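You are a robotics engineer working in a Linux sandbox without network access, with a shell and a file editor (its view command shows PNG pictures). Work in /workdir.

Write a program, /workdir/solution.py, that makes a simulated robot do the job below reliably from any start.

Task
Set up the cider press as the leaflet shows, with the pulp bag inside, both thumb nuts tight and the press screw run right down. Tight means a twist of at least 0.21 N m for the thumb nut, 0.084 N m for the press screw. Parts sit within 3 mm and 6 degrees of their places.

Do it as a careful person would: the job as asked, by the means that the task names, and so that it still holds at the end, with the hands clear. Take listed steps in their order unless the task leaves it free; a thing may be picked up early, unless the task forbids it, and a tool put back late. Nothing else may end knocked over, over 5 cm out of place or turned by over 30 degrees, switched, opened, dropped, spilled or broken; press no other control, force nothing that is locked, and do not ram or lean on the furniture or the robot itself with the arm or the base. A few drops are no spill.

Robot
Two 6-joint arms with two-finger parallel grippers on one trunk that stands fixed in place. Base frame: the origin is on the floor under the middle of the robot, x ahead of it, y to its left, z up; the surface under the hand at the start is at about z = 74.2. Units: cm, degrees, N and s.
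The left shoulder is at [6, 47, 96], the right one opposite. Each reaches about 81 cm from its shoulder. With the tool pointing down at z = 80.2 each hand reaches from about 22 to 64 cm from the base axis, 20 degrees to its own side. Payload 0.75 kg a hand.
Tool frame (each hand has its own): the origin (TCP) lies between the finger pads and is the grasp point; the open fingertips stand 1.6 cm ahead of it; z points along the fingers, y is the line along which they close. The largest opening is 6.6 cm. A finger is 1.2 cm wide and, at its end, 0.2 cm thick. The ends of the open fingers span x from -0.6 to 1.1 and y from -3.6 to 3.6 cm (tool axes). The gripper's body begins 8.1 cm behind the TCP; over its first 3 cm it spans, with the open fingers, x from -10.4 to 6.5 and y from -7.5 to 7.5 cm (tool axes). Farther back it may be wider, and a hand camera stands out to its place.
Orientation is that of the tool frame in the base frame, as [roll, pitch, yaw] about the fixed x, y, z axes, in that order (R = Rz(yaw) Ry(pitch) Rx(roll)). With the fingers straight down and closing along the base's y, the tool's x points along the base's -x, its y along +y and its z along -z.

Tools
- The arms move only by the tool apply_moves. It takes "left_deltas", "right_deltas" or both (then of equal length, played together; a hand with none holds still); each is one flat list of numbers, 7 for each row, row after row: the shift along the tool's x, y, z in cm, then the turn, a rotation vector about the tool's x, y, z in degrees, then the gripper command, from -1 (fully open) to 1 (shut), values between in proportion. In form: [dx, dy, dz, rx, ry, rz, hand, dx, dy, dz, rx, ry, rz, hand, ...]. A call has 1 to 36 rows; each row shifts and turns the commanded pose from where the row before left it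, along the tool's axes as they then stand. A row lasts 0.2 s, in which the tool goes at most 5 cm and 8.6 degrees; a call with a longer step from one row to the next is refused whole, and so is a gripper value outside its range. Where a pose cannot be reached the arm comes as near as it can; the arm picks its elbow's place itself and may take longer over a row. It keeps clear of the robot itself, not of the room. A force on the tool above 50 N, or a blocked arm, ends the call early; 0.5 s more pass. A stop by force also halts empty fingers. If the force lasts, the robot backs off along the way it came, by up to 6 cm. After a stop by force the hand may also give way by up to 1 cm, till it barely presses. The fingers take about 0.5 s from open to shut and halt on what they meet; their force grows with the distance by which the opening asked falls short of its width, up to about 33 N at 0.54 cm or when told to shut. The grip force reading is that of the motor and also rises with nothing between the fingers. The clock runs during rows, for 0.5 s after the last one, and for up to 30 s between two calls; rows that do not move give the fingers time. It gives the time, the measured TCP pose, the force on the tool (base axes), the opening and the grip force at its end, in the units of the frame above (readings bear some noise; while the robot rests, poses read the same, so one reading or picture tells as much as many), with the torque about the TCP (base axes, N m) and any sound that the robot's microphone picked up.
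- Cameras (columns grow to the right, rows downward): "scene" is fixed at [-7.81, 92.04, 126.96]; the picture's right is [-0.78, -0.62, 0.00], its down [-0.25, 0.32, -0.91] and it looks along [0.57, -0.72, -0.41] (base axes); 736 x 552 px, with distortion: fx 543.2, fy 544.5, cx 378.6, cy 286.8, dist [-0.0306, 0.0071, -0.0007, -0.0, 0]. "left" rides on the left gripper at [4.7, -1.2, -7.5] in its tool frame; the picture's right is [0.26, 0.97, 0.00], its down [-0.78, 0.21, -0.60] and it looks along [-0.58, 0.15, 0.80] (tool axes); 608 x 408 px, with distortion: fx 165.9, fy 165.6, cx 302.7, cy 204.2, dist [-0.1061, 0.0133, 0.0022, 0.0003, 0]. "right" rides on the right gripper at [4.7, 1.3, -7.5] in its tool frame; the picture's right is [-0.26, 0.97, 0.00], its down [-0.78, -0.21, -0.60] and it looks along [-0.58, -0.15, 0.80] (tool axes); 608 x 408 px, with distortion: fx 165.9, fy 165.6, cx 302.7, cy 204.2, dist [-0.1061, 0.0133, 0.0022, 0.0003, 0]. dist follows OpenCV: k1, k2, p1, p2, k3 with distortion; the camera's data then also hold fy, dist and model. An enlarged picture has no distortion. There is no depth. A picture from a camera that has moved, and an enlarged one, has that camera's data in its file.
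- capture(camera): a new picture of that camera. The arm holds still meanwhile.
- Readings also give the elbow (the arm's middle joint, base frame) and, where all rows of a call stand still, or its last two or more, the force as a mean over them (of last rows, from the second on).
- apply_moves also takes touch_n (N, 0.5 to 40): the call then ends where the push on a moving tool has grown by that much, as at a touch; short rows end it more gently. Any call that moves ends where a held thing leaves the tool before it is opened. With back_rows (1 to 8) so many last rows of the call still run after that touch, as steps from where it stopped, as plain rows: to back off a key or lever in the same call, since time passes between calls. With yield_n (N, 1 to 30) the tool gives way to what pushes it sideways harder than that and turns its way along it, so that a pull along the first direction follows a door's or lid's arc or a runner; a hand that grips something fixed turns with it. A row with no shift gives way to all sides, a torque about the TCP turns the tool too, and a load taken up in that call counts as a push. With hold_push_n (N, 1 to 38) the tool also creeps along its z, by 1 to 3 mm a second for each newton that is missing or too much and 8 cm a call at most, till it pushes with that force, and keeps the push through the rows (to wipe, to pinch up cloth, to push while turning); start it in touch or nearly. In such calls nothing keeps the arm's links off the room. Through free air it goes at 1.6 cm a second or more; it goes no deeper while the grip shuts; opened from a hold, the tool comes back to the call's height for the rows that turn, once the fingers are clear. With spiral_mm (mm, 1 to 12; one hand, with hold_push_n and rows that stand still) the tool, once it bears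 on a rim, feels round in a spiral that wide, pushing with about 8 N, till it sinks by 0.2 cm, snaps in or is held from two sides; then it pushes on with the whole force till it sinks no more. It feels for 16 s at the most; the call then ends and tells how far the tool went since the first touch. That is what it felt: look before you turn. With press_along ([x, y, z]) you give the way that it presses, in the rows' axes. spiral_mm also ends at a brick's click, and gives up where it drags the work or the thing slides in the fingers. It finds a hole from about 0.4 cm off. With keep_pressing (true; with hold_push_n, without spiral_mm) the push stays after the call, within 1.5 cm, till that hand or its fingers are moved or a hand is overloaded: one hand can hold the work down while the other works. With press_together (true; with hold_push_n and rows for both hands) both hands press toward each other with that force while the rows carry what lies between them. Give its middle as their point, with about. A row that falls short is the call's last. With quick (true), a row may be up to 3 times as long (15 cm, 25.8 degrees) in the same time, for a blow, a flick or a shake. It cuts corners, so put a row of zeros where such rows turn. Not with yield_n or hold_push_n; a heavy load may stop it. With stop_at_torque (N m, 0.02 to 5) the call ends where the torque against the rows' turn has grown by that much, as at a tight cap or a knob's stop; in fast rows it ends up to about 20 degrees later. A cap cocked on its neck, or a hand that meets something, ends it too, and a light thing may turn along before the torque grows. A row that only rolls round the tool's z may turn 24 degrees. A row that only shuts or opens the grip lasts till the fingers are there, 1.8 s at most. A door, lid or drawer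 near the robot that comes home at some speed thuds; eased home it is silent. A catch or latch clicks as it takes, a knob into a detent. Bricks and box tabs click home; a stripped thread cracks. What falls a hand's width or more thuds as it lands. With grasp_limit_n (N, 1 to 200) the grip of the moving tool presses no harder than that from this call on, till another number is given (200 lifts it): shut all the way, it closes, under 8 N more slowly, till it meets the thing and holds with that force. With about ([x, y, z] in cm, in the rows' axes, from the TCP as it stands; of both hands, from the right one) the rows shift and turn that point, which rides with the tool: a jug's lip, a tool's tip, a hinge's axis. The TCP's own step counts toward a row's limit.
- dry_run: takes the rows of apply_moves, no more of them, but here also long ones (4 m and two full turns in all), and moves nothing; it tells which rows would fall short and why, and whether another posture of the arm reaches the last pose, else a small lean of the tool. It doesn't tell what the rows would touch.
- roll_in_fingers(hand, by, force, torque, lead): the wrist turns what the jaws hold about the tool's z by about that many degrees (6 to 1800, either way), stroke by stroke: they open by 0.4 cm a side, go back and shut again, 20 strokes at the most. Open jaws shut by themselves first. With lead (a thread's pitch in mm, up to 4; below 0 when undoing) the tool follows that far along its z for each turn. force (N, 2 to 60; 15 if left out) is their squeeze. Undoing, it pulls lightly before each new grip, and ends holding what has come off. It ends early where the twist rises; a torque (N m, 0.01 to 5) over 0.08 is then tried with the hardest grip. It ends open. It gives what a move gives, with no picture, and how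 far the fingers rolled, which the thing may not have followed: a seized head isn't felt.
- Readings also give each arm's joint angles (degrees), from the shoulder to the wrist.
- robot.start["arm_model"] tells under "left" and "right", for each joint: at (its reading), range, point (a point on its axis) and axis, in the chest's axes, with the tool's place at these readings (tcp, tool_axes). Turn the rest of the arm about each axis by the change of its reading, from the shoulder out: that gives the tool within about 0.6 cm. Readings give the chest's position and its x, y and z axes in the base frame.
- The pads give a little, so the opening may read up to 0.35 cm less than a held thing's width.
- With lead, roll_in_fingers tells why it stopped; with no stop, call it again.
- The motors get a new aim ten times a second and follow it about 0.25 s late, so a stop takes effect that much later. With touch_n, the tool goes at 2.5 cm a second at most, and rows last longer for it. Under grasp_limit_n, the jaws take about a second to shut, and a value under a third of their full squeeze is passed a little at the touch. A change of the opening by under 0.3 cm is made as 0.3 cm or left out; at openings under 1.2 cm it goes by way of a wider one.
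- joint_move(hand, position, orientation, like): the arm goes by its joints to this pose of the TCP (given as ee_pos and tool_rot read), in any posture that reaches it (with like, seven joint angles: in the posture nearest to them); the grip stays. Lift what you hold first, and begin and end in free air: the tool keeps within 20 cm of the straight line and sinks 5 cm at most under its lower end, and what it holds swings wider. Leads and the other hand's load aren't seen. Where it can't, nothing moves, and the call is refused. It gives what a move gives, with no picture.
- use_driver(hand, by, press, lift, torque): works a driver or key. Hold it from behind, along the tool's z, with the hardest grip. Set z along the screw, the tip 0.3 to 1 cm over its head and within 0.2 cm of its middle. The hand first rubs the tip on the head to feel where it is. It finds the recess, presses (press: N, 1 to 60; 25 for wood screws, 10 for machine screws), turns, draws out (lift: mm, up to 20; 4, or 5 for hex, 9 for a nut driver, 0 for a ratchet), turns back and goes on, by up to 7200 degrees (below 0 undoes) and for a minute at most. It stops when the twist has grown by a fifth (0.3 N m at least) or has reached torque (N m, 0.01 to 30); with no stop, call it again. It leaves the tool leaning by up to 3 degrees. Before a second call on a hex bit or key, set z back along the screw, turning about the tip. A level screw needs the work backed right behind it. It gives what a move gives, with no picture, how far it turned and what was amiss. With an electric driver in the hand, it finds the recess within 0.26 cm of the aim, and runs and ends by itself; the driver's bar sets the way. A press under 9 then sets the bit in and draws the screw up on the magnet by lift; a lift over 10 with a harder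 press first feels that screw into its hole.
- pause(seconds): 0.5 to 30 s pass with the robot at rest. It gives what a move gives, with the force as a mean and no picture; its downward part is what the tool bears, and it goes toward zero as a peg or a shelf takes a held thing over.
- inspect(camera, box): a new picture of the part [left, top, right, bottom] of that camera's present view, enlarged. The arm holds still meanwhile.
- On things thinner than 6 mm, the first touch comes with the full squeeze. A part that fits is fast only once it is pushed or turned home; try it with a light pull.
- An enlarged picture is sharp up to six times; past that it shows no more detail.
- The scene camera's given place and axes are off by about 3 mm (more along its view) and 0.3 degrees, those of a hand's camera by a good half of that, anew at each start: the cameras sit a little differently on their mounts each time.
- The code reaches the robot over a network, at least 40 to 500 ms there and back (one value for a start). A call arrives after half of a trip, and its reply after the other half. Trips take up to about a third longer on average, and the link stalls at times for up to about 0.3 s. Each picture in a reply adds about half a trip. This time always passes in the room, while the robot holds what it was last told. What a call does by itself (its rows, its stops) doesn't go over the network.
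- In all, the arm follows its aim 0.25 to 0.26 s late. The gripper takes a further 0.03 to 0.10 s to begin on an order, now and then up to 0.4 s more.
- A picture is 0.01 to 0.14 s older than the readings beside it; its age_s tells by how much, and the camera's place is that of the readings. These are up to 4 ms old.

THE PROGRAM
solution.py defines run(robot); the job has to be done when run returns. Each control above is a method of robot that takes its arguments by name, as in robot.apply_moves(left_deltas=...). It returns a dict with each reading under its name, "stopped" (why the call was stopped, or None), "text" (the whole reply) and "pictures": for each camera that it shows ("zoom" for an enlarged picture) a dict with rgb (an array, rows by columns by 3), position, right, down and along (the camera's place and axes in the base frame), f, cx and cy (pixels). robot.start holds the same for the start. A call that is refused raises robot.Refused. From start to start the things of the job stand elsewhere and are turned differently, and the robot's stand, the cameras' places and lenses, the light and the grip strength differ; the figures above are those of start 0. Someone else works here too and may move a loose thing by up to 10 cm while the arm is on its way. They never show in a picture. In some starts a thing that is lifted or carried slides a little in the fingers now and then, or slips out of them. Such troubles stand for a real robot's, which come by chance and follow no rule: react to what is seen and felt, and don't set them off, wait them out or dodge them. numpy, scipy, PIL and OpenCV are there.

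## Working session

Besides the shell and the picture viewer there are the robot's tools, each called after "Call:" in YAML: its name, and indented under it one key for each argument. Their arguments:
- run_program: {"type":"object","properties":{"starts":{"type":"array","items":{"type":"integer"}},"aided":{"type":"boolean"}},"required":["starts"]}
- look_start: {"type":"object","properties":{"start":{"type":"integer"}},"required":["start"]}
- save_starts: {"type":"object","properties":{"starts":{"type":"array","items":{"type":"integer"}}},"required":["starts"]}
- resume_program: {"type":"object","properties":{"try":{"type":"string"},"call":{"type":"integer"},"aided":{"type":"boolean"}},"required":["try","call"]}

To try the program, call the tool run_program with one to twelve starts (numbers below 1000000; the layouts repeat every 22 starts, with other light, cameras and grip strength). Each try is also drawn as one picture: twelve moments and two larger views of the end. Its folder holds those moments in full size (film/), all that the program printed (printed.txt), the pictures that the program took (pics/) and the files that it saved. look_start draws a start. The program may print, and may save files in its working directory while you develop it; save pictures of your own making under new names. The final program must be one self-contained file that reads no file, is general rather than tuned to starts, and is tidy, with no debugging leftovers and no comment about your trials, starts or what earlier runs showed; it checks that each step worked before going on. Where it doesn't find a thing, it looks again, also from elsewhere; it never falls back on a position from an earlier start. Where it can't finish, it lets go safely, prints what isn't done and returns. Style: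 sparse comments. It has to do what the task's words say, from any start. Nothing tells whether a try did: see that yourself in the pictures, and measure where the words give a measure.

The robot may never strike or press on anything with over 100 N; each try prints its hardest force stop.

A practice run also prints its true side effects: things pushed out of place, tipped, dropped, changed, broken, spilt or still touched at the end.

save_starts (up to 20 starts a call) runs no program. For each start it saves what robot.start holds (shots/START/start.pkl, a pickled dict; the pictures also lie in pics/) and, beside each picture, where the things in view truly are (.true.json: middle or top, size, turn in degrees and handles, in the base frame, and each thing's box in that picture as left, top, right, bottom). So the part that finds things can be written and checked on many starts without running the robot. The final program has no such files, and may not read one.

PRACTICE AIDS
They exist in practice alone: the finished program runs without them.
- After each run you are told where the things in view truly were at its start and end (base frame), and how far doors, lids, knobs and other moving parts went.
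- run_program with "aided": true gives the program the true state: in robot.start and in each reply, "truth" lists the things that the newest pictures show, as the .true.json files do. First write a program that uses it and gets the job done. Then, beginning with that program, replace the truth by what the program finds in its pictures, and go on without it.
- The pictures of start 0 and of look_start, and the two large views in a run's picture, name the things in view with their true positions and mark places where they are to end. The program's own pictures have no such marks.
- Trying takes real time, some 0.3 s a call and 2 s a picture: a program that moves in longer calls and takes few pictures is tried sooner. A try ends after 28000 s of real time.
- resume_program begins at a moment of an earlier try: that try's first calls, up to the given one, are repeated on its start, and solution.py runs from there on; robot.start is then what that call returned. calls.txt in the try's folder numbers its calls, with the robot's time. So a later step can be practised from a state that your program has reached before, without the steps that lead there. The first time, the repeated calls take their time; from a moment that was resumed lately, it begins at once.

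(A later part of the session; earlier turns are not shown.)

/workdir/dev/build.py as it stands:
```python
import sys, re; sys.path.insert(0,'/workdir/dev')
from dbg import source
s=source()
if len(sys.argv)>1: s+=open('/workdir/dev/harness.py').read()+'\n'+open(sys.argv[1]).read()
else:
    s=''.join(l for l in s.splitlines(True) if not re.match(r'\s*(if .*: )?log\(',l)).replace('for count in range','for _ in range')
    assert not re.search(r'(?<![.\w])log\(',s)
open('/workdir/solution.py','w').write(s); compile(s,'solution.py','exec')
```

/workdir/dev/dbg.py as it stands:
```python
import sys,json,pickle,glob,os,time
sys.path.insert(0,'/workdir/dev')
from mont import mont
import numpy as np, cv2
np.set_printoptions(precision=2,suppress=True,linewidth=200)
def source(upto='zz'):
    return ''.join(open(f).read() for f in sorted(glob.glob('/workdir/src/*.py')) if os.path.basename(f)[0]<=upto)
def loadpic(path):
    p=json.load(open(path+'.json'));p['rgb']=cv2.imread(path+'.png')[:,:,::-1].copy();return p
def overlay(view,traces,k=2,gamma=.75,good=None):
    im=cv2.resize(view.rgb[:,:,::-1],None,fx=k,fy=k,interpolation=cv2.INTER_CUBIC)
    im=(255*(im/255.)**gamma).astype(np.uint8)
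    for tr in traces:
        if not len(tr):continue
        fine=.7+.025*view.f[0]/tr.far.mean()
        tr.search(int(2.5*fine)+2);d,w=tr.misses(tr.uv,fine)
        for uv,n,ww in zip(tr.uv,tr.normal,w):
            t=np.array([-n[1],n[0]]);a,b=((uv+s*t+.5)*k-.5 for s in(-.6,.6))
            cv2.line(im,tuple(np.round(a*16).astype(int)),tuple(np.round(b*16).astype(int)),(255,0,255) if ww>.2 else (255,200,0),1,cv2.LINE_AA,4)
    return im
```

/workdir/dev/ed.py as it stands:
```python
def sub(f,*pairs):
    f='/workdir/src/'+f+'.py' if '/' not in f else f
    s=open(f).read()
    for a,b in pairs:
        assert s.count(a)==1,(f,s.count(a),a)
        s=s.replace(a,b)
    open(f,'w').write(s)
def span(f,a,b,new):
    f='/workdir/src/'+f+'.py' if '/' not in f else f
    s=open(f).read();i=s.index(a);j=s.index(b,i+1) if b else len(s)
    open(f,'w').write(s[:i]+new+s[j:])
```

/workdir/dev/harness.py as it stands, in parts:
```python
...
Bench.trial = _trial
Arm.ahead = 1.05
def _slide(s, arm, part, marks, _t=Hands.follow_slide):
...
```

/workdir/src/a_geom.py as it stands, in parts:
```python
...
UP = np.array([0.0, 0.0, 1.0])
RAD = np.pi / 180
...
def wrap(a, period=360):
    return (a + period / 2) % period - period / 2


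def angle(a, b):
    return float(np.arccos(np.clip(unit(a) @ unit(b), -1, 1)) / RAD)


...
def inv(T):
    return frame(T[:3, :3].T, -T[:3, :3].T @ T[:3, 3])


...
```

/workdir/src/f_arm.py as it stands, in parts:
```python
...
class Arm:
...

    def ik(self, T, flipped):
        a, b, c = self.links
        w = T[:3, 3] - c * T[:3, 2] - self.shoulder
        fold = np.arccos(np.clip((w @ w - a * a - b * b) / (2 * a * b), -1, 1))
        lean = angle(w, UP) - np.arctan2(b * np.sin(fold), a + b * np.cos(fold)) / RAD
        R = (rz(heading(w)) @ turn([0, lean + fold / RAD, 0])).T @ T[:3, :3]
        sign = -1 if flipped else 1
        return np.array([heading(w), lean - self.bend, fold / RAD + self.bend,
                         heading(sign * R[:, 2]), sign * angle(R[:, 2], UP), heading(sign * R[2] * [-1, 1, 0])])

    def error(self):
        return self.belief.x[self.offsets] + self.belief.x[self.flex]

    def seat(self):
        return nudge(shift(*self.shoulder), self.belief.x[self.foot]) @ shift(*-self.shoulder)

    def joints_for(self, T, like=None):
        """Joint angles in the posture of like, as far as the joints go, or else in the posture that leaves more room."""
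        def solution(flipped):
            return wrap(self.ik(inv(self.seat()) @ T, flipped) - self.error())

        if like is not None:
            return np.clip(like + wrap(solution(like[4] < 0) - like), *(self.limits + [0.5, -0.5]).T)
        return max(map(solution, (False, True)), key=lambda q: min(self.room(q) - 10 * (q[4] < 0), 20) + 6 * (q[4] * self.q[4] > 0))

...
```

```bash
cd /workdir; d=$(ls -d runs/* | tail -1); tail -5 $d/printed.txt; grep -E "TRUE|spoiled|check_seat|tap" $d/log.txt | sed 's/\(\.[0-9][0-9]\)[0-9]*/\1/g' | cut -c1-62
```

```text
#12 t1075 TRUE start [([-0.52, -0.32, 87.6], 0)] [(2, -0.1, 0.
#14 t1077 check_seat hoop 1 0.99 0.93 [0.48 0.02 0.74]
#14 t1077 TRUE measure [([-0.52, -0.32, 87.6], 0)] [(2, -0.1, 
#27 t1102 check_seat hoop 1 0.98 0.92 [0.07 0.03 0.71]
#27 t1102 TRUE measure [([-0.02, -0.12, 87.6], 0)] [(1, -0.0, 
#27 t1102 TRUE end [([-0.02, -0.12, 87.6], 0)] [(1, -0.0, 0.0)
#39 t1128 centre --- spoiled 0
#41 t1130 check_seat hoop 1 0.96 0.92 [0.31 0.03 1.09]
#41 t1130 TRUE measure [([0.28, -0.02, 87.6], 0)] [(1, -0.1, 0
#54 t1154 check_seat hoop 1 0.96 0.92 [0.05 0.02 0.65]
#54 t1154 TRUE measure [([-0.02, -0.02, 87.6], 0)] [(1, 0.0, 0
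#65 t1176 centre --- spoiled 100
#67 t1180 check_seat hoop 1 0.97 0.92 [0.39 0.03 1.62]
#67 t1180 TRUE measure [([-0.42, -0.02, 87.7], 1)] [(1, 0.0, 0
#83 t1213 check_seat hoop 1 0.98 0.92 [0.18 0.06 1.1 ]
#83 t1213 TRUE measure [([0.18, -0.12, 87.6], 0)] [(1, 0.0, 0.
#95 t1236 check_seat hoop 1 0.97 0.92 [0.06 0.06 0.74]
#95 t1236 TRUE measure [([-0.02, -0.12, 87.6], 0)] [(2, -0.1, 
#107 t1261 centre --- spoiled 200
#109 t1264 check_seat hoop 1 0.97 0.92 [0.17 0.03 0.62]
#109 t1264 TRUE measure [([-0.12, -0.22, 87.6], 0)] [(2, -0.1,
#119 t1284 centre --- spoiled 280
#121 t1288 check_seat hoop 1 0.96 0.92 [0.66 0.11 0.76]
#121 t1288 TRUE measure [([0.48, -0.52, 87.7], 0)] [(4, -0.3, 
#135 t1315 check_seat hoop 1 0.97 0.92 [0.28 0.06 1.06]
#135 t1315 TRUE measure [([0.18, -0.32, 87.6], 0)] [(1, -0.1, 
#147 t1339 check_seat hoop 1 0.96 0.91 [0.22 0.04 0.73]
#147 t1339 TRUE measure [([0.18, -0.22, 87.6], 0)] [(1, 0.0, 0
#160 t1367 check_seat hoop 1 0.98 0.92 [0.16 0.06 0.66]
#160 t1367 TRUE measure [([0.18, -0.22, 87.6], 0)] [(1, -0.0, 
#172 t1393 centre --- spoiled 50
#174 t1396 check_seat hoop 1 0.99 0.92 [0.07 0.03 0.54]
#174 t1396 TRUE measure [([-0.02, -0.02, 87.6], 0)] [(2, -0.0,
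#186 t1422 centre --- spoiled 230
#188 t1424 check_seat hoop 1 0.94 0.92 [0.62 0.07 0.39]
#188 t1424 TRUE measure [([0.08, -0.72, 87.6], 0)] [(2, -0.2, 
#203 t1456 check_seat hoop 1 0.98 0.92 [0.24 0.01 1.26]
#203 t1456 TRUE measure [([-0.22, -0.12, 87.7], 1)] [(2, -0.1,
#220 t1492 check_seat hoop 1 0.99 0.92 [0.22 0.   0.72]
#220 t1492 TRUE measure [([-0.22, -0.12, 87.7], 1)] [(1, -0.1,
#234 t1519 check_seat hoop 1 0.97 0.92 [0.26 0.05 1.06]
#234 t1519 TRUE measure [([0.18, -0.22, 87.6], 0)] [(1, -0.1, 
#246 t1543 check_seat hoop 1 0.97 0.92 [0.15 0.04 0.94]
#246 t1543 TRUE measure [([0.08, -0.22, 87.6], 0)] [(1, -0.1, 
```

```bash
cd /workdir; grep -E "^#(64[7-9]|65[0-6]) " runs/035_start104/log.txt | sed 's/\(\.[0-9][0-9]\)[0-9]*/\1/g' | cut -c1-200; echo; for r in 103 107; do grep -B14 -m1 -E "MISHAP.*(met something|does not get down)" runs/035_start$r/log.txt | sed 's/\(\.[0-9][0-9]\)[0-9]*/\1/g; s/ dq .* F / F /' | cut -c1-190; echo; done
```

```text
#647 t1136   ob 313 l f202 beam 0.99 [ 0.    0.05 -0.03  0.02 -0.02  0.05] TE[-0.06 -0.57  0.03] tilt 0/0
#648 t1138 mv l 4 [29.34 48.81 76.19] err [ 0.05  0.01 -0.03] dq [ 0.12  3.5   0.3  -2.27 -3.28  2.76] qerr [ 0.04  0.09 -0.04 -0.23 -0.1   0.14] F [ 0. -0.  2.] 
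#648 t1138 close_in [-0.05 -0.01 -0.57] [ 0.03  0.09 -0.13]
#649 t1140 mv l 3 [29.34 48.8  75.64] err [ 0.05 -0.    0.02] dq [-0.04  1.3  -0.01 -0.79 -1.09  1.05] qerr [-0.01 -0.04 -0.02 -0.12 -0.04 -0.03] F [0. 1. 1.] 
#649 t1140 close_in [-0.05  0.   -0.02] [-0.    0.08 -0.15]
#650 t1141 grip beam 3.02 3.05
#651 t1143 mv l 6 [29.4  48.86 79.15] err [0.08 0.08 0.02] dq [-0.03 -7.89 -0.17  5.12  7.32 -6.17] qerr [ 0.09 -0.03 -0.07  0.02 -0.09  0.47] F [ 0. -1. -5.] 
#651 t1143 goal beam -1.58
#652 t1149 mv l 27 [43.62 26.38 96.15] err [-0.04  0.23 -0.83] dq [ -50.15   -0.8   -43.55   34.03   25.54 -183.74] qerr [0.17 1.02 0.11 0.11 0.33 0.1 ] F [-2.  2. -4.] 
#653 t1149   ob 314 l f133 beam 0.95 [ 0.15 -0.04 -0.07 -2.87 -0.92 -0.26] TE[ 0.07 -0.38 -0.1 ] tilt 1/2 base 0.00 [-0.    0.    0.    0.01 -0.   -0.01] TE[-0.07 -0.43 -0.24] tilt 0/0
#653 t1149 MISHAP Trouble('the base is not where it was') mount:2367>lower:1851>look:1838>check_hold:1815 
#654 t1152 mv l 9 [ 26.02  35.02 107.16] err [ 0.01  0.02 -0.32] dq [  2.92 -33.25  12.36 -11.86  30.13  18.29] qerr [-0.24 -0.24  0.79  0.34 -0.88 -0.56] F [ 2. -0. -2.] 
#655 t1155 mv l 10 [46.31 21.84 99.72] err [-0.21 -0.32 -0.67] dq [ -0.53  41.82 -34.17  -0.63 -15.32  32.9 ] qerr [-0.36  0.94 -0.22 -0.25  0.48 -0.21] F [-3.  3. -5.] 

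#937 t1722 close_in [-0.69 -0.77 -4.86] [-2.57  2.83  0.08]
#938 t1724 mv r 8 [58.05 -0.94 82.48] err [-0.15 -0.32 -0.64] F [ 4.  5. -1.] 
#938 t1724 close_in [-0.36 -0.12 -2.6 ] [-1.64  1.59  0.2 ]
#939 t1726 mv r 6 [58.71 -0.39 85.11] err [0.51 0.23 2.  ] F [-3. -2.  1.] 
#939 t1726 close_in [-1.02 -0.67 -5.24] [-2.67  3.54 -0.03]
#940 t1726   ob 348 r f501 screw 0.82 [ 0.03  0.02 -0.03  0.03 -0.08 -0.22]
#941 t1729 mv r 8 [58.16 -0.51 81.62] err [-0.35 -0.17 -1.46] F [ 4.  4. -2.] 
#941 t1729 close_in [-0.48 -0.54 -3.99] [-1.71  2.03 -0.03]
#942 t1732 mv r 7 [58.55 -0.17 83.29] err [-0.08  0.05  0.1 ] F [-1.  0. -0.] 
#942 t1732 close_in [-0.9  -0.9  -5.68] [-2.9   3.45 -0.28]
#943 t1734 mv r 9 [58.66 -0.34 82.75] err [ 0.02 -0.12 -0.44] F [2. 0. 1.] 
#943 t1734 close_in [-1.   -0.73 -5.14] [-2.69  3.21  0.17]
#944 t1737 mv r 8 [58.51 -0.43 82.94] err [-0.12 -0.21 -0.25] F [ 0.  2. -2.] 
#944 t1737 close_in [-0.85 -0.64 -5.33] [-2.8   3.07  0.09]
#944 t1737 MISHAP Trouble('the right hand met something') run_down:2461>fetch:2124>pick:1749>close_in:1693 

#961 t1933 mv l 4 [67.95 11.5  85.93] err [-0.1  -0.03 -0.39] F [ 4. -2. -2.] 
#961 t1933 close_in [-1.47  0.89 -8.95] [3.29 5.96 0.19]
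#962 t1937 mv l 12 [68.39 11.23 88.04] err [ 0.14 -0.21  1.35] F [-0.  0. -0.] 
#962 t1937 close_in [ -1.93   1.17 -11.09] [4.22 7.85 0.26]
#963 t1941 mv l 14 [68.13 11.62 85.37] err [-0.11  0.18 -1.33] F [-1.  2. -1.] 
#963 t1941 close_in [-1.64  0.77 -8.39] [ 3.3   5.72 -0.24]
#964 t1944 mv l 12 [68.48 11.27 89.34] err [ 0.24 -0.17  2.64] F [ 2. -1.  0.] 
#964 t1944 close_in [ -2.03   1.14 -12.39] [4.64 8.65 0.21]
#965 t1949 mv l 15 [68.07 11.4  85.72] err [-0.17 -0.03 -0.98] F [ 3. -1. -0.] 
#965 t1949 close_in [-1.59  0.98 -8.74] [ 3.33  6.06 -0.15]
#966 t1953 mv l 12 [68.6  11.45 88.55] err [0.36 0.01 1.85] F [1. 0. 0.] 
#966 t1953 close_in [ -2.15   0.96 -11.6 ] [4.62 8.18 0.15]
#967 t1957 mv l 15 [68.12 11.46 86.52] err [-0.12  0.02 -0.18] F [-1.  1.  0.] 
#967 t1957 close_in [-1.65  0.93 -9.54] [ 3.37  6.27 -0.27]
#967 t1957 MISHAP Trouble('the left hand does not get down to the screw') run_down:2461>fetch:2121>shift_part:2053>pick:1751 
```

View /workdir/runs/035_start104/ob/0653_314.jpg

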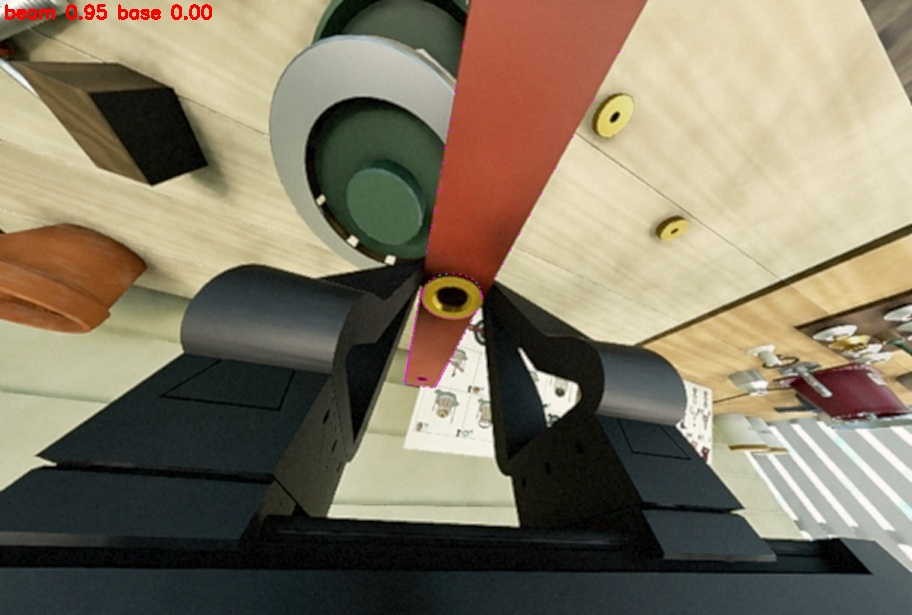

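```bash
cd /workdir; f(){ grep -E "$2" runs/035_start$1/log.txt | sed 's/\(\.[0-9][0-9]\)[0-9]*/\1/g' | cut -c1-230; echo; }; f 103 "^#(92[6-9]|93[0-6]) "; f 107 "^#(94[6-9]|95[0-4]) "; grep -A12 "^#944 " runs/035_start103/replies.txt | grep -i "joint" | cut -c1-200;  grep -A12 "^#967 " runs/035_start107/replies.txt | grep -i "joint" | cut -c1-200
```

```text
#928 t1704 mv l 5 [34.46 23.71 96.14] err [ 0.02 -0.   -0.07] dq [ 0.01 -1.55 -2.86  0.    4.41 -0.  ] qerr [ 0.01  0.2  -0.13  0.02  0.13 -1.06] F [-0.  0. -2.] 
#929 t1704   ob 346 l f796 nut 0.95 [ 0.01 -0.03  0.03  0.34 -0.58 -0.56] TE[-0.07 -0.06 -0.01] tilt 0/1 beam 0.95 [-0.08  0.01 -0.09  0.17  0.11 -0.57] TE[-0.23  0.11  0.04] tilt 0/0 base 0.95 [-0.11  0.05 -0.09  0.14  0.08 -0.56
#929 t1704 tight at -0.01
#929 t1704 STAGE nut1 True cpu 198
#929 t1704 fetch screw right -2.59 False
#930 t1708 mv l 11 [ 25.85  35.02 108.76] err [-0.14  0.01 -0.06] dq [  8.5  -27.67   4.23   0.18  23.91 -55.34] qerr [-0.39 -0.71  0.67  0.27 -0.66 -0.64] F [ 2. -1.  0.] 
#930 t1708 pick right screw [ 3.1  0.  -0. ] tilt 29.20 cant 0.0 cost 3.18 -2.59
#931 t1712 mv r 18 [57.52 -1.3  80.74] err [-0.16  0.09 -1.78] dq [  9.85  87.54 -73.96   4.49 -41.73 -39.99] qerr [ 0.04  3.14 -3.31  0.32  1.69  0.27] F [-5. -3.  0.] 
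#932 t1712   ob 347 r f617 screw 0.77 [-0.04  0.29 -0.03 -2.1   1.81  0.06]
#933 t1714 mv r 3 [58.11 -1.03 82.94] err [-0.02 -0.34 -0.38] dq [ 0.35  2.52 -9.64 -1.42  5.96  0.89] qerr [-0.13 -0.26  1.01 -0.29 -0.06  0.19] F [-4. -3.  1.] 
#933 t1714 close_in [-0.42 -0.03 -3.07] [-0.91  1.38  0.3 ]
#934 t1716 mv r 6 [58.21 -0.56 83.27] err [0.01 0.06 0.16] dq [ 0.14  0.26 -0.52  0.31 -0.76 -0.25] qerr [-0.02 -0.36  0.51  0.23 -0.4  -0.61] F [-3. -2. -1.] 
#934 t1716 close_in [-0.52 -0.5  -3.4 ] [-1.88  2.29 -0.49]
#935 t1718 mv r 6 [57.99 -0.77 82.18] err [-0.22 -0.15 -0.94] dq [ 0.02  0.36 -0.51 -0.23  0.4   0.61] qerr [ 0.03 -0.05  1.64 -0.01 -0.81  0.29] F [ 4.  3. -1.] 
#935 t1718 close_in [-0.29 -0.29 -2.31] [-1.31  1.35  0.28]
#936 t1720 mv r 5 [58.06 -0.7  82.77] err [-0.14 -0.08 -0.34] dq [-0.03  0.05 -1.64  0.01  0.81 -0.29] qerr [ 0.08 -0.65  1.85 -0.18 -0.9  -0.23] F [ 2.  2. -0.] 
#936 t1720 close_in [-0.37 -0.36 -2.9 ] [-1.33  2.   -0.24]

#946 t1904 probe 5.90 -5.44 0.39
#949 t1909 mv l 5 [36.5  25.14 95.21] err [-0.12  0.09 -0.18] dq [-0.01 -1.6  -2.75 -0.01  4.36  0.03] qerr [-0.04  0.09  0.24  0.08  0.09 -0.16] F [-0. -0. -2.] 
#950 t1909   ob 398 l f803 nut 0.98 [ 0.03 -0.03 -0.   -0.18 -0.01 -0.27] TE[-0.12  0.31 -0.17] tilt 0/0 beam 1.00 [-0.01  0.   -0.08  0.14  0.19 -0.28] TE[-0.07  0.42 -0.11] tilt 0/0 base 0.98 [-0.06  0.03 -0.09  0.11  0.17 -0.27
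#950 t1909 tight at -0.06
#950 t1909 STAGE nut1 True cpu 202
#950 t1909 fetch screw right -137.76 True
#950 t1909 pick left screw [3.05 0.41 0.04] tilt 33.84 cant 0.0 cost 3.78 -4.14
#951 t1916 mv l 20 [66.6  13.29 81.15] err [ 0.43  0.66 -0.3 ] dq [  6.98  55.3  -61.48  -5.31 -26.92  15.86] qerr [ 0.54  0.94 -1.53  0.59  1.11 -1.28] F [-3.  2.  0.] 
#952 t1916   ob 399 l f510 screw 0.72 [ 0.28 -0.21  0.21  1.83  3.37  0.32]
#953 t1918 mv l 4 [66.66 12.18 80.86] err [-0.13 -0.07 -0.01] dq [ -0.63   6.54 -13.34   0.3    9.05  -0.28] qerr [-0.22 -0.4   0.79  0.48 -0.31 -0.31] F [-5.  2.  2.] 
#953 t1918 close_in [-0.09  0.2  -1.73] [ 0.12  0.9  -0.02]
#954 t1920 mv l 5 [66.96 12.11 80.81] err [ 0.03 -0.08 -0.09] dq [ 0.23  0.4  -0.67 -0.52 -0.32  0.37] qerr [-0.03  0.23 -0.23 -0.07 -0.17  0.16] F [-5.  3.  1.] 
#954 t1920 close_in [-0.38  0.27 -1.68] [0.77 1.42 0.15]

left_joint angles: [30.2, -23.5, 0.0, 107.8, 0.8, 96.2, 29.5]
left_joint angles: [29.1, 70.8, 0.0, 14.2, 3.8, 59.0, -4.6]
```

```bash
cd /workdir; cat > tmp/e5.py <<'E'
import sys; sys.path.insert(0,'dev')
from ed import *
sub('f_arm',('''    def ik(self, T, flipped):
''','''    def ik(self, T, flipped, stoop=np.inf):
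        """Joint angles for T; where the shoulder would have to stoop more, the elbow bends instead."""
'''),
('''        lean = angle(w, UP) -''','''        fold = max(fold, 2 * RAD * (angle(w, UP) - self.bend - stoop))
        lean = angle(w, UP) -'''),
('''        def solution(flipped):
            return wrap(self.ik(inv(self.seat()) @ T, flipped) - self.error())''','''        def solution(flipped, stoop=np.inf):
            return wrap(self.ik(inv(self.seat()) @ T, flipped, stoop + self.error()[1]) - self.error())'''),
('''            return np.clip(like + wrap(solution(like[4] < 0) - like), *(self.limits + [0.5, -0.5]).T)''',
'''            low, high = (self.limits + [0.5, -0.5]).T
            return np.clip(like + wrap(solution(like[4] < 0, high[1]) - like), low, high)'''))
E
python3 tmp/e5.py; export OMP_NUM_THREADS=1 OPENBLAS_NUM_THREADS=1; cat tmp/t3.py | head -40; (timeout 550 python3 tmp/t3.py 68 > tmp/o68.txt 2>&1 &  timeout 550 python3 tmp/t3.py 36 > tmp/o36.txt 2>&1; wait); tail -n 8 tmp/o68.txt tmp/o36.txt | cut -c1-200; ls runs/035_start{102,106,118,127} | grep -E "^(cp|mh)|:" | tr '\n' ' '
```

```text
exec(open('/workdir/dev/fake.py').read())
import traceback
_r=Arm.roll
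def roll(s,to,step=23.5,**o):_r(s,to,step,**o);s.cnt=getattr(s,'cnt',0)+bool(o);return bool(o) and s.cnt%3==0
Arm.roll=roll
for n in map(int,sys.argv[1:]):
    J,F=kit(n);LOG.clear();t0=time.time()
    J.tighten=lambda t:True;_rp=F.reply;F.reply=lambda:{**_rp(),"left_wrist_force":[0,0,-60]}
    for name,(_,f,*a) in list(zip(NAMES,J.steps()))[2:]:
        Rec.stage=name
        try:f(*a)
        except Trouble as e:print('TROUBLE',name,e,[x.name for x in traceback.extract_tb(e.__traceback__)][1:],why(e));break
        if name=='tow':cv2.imwrite(f'/workdir/tmp/c{n:02d}.png',chart(J,3,title=str(n)));print(n,'tow t %.0f cpu %.0f'%(F.t,time.time()-t0),[l[1] for l in LOG if l[0]=='grip'])
    print(n,'t %.0f cpu %.0f flips %d'%(F.t,time.time()-t0,getattr(F,'flips',0)),' '.join('%s%s%.0f%s'%(l[1][:2],l[2][0].upper(),-l[3],'*'*l[4]) for l in LOG if l[0]=='fetch'),[round(l[1],2) for l in LOG if l[0]=='tight way'],flush=True)
==> tmp/o68.txt <==
Traceback (most recent call last):
  File "/workdir/tmp/t3.py", line 11, in <module>
    try:f(*a)
        ~^^^^
  File "<string>", line 2301, in make_room
  File "<string>", line 2258, in tow
  File "<string>", line 2221, in draw
AttributeError: 'Job' object has no attribute 'heave'

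==> tmp/o36.txt <==
Traceback (most recent call last):
  File "/workdir/tmp/t3.py", line 11, in <module>
    try:f(*a)
        ~^^^^
  File "<string>", line 2301, in make_room
  File "<string>", line 2258, in tow
  File "<string>", line 2221, in draw
AttributeError: 'Job' object has no attribute 'heave'
runs/035_start102: cp_0034_cal.pkl cp_0071_kit.pkl cp_0247_tow.pkl cp_0283_s0.pkl cp_0325_s1.pkl cp_0362_s2.pkl cp_0404_s3.pkl cp_0445_s4.pkl cp_0485_s5.pkl cp_0530_s6.pkl cp_0566_s7.pkl cp_0604_s8.pkl cp_0641_s9.pkl cp_0679_hoop.pkl cp_0750_fail.pkl mh_0681.pkl mh_0684.pkl mh_0695.pkl mh_0706.pkl mh_0717.pkl mh_0728.pkl mh_0739.pkl mh_0750.pkl runs/035_start106: cp_0034_cal.pkl cp_0082_kit.pkl cp_0709_tow.pkl cp_0748_s0.pkl cp_0785_s1.pkl cp_0822_s2.pkl cp_0861_s3.pkl cp_0903_s4.pkl cp_0943_s5.pkl cp_0980_s6.pkl cp_1021_s7.pkl cp_1063_s8.pkl cp_1105_s9.pkl cp_1155_hoop.pkl cp_1197_bag.pkl cp_1219_plate.pkl cp_1245_beam.pkl cp_1333_nut0.pkl cp_1414_nut1.pkl cp_1520_screw.pkl cp_1521_end.pkl mh_0398.pkl mh_0630.pkl runs/035_start118: cp_0034_cal.pkl cp_0079_kit.pkl cp_0186_tow.pkl cp_0223_s0.pkl cp_0263_s1.pkl cp_0300_s2.pkl cp_0341_s3.pkl cp_0380_s4.pkl cp_0423_s5.pkl cp_0462_s6.pkl cp_0499_s7.pkl cp_0537_s8.pkl cp_0574_s9.pkl cp_0637_hoop.pkl cp_1000_fail.pkl mh_0683.pkl mh_0688.pkl mh_0747.pkl mh_0804.pkl mh_0857.pkl mh_0906.pkl mh_0953.pkl mh_1000.pkl runs/035_start127: cp_0034_cal.pkl cp_0072_kit.pkl cp_0145_tow.pkl cp_0183_s0.pkl cp_0224_s1.pkl cp_0268_s2.pkl cp_0305_s3.pkl cp_0343_s4.pkl cp_0380_s5.pkl cp_0410_s6.pkl cp_0453_s7.pkl cp_0477_s8.pkl cp_0530_s9.pkl cp_1156_hoop.pkl cp_1304_bag.pkl cp_1546_fail.pkl mh_0564.pkl mh_0718.pkl mh_0805.pkl mh_0897.pkl mh_0983.pkl mh_1081.pkl mh_1201.pkl mh_1247.pkl mh_1326.pkl mh_1359.pkl mh_1378.pkl mh_1407.pkl mh_1440.pkl mh_1477.pkl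 mh_1512.pkl mh_1546.pkl 
```

```bash
cd /workdir; sed -i 's/^Arm.ahead = 1.05$/Arm.ahead = 1.05; Job.heave = 0; Job.hooped = False; Job.basket = []/' dev/harness.py; export OMP_NUM_THREADS=1 OPENBLAS_NUM_THREADS=1; (timeout 550 python3 tmp/t3.py 68 > tmp/o68.txt 2>&1 &  timeout 550 python3 tmp/t3.py 36 > tmp/o36.txt 2>&1; wait); tail -n 8 tmp/o68.txt tmp/o36.txt | cut -c1-250
```

```text
==> tmp/o68.txt <==
68 tow t 182 cpu 11 ['nut', 'nut', 'bag', 'nut']
s9 hover best -0.3; start [ 35.   2. 103.] arm 8.2/8.2 room 32 [-55.  27.  59.  -8.  82.  26.]; end [39. 27. 92.] stave 0.6/0.6 room 53 [-24.  10. 107. -18.  65.  93.]; mid [39. 27. 92.] stave 0.6/0.6 room 53 minroom 32
68 t 1413 cpu 39 flips 2 stR0 stR0 stR0 stR0 stR0 stR1 stR0 stR1 stR1 stR1 hoL1 baL0 plL0 beR3 nuL1 nuL3 scR4 [np.float64(-0.31)]

==> tmp/o36.txt <==
tow hover best -0.8; start [ 41. -11.  80.] base 4.1/4.1 room 11 [-59.  55.  61.  -2.  23.   0.]; end [40. 45. 78.] nut 3.1/2.6 room 16 [ -5.  18. 150.  -7. -28.   0.]; mid [45. 27. 79.] hoop 1.5/1.5 room -0 minroom -3
36 tow t 252 cpu 14 ['nut', 'nut', 'beam', 'hoop', 'plate', 'bag']
36 t 1526 cpu 44 flips 6 stR2 stR1 stR2 stR1 stR2 stR1 stR1 stR1 stR1 stR1 hoL1 baL0 plL0 beL2 nuL1 nuL1 scR12* scR1 [np.float64(-0.8)]
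```

```bash
cd /workdir; rm -rf bak/src_046; cp -r src bak/src_046; rm -f runs/032_*/ob/*.pkl; df -h . | tail -1; python3 dev/build.py dev/m_b.py; tail -3 solution.py
```

```text
/dev/vda        252G   27G   55G  34% /

N=int(os.getcwd().split('start')[-1].split('_')[0]) if 'start' in os.getcwd() else -1
TRIES=8
```

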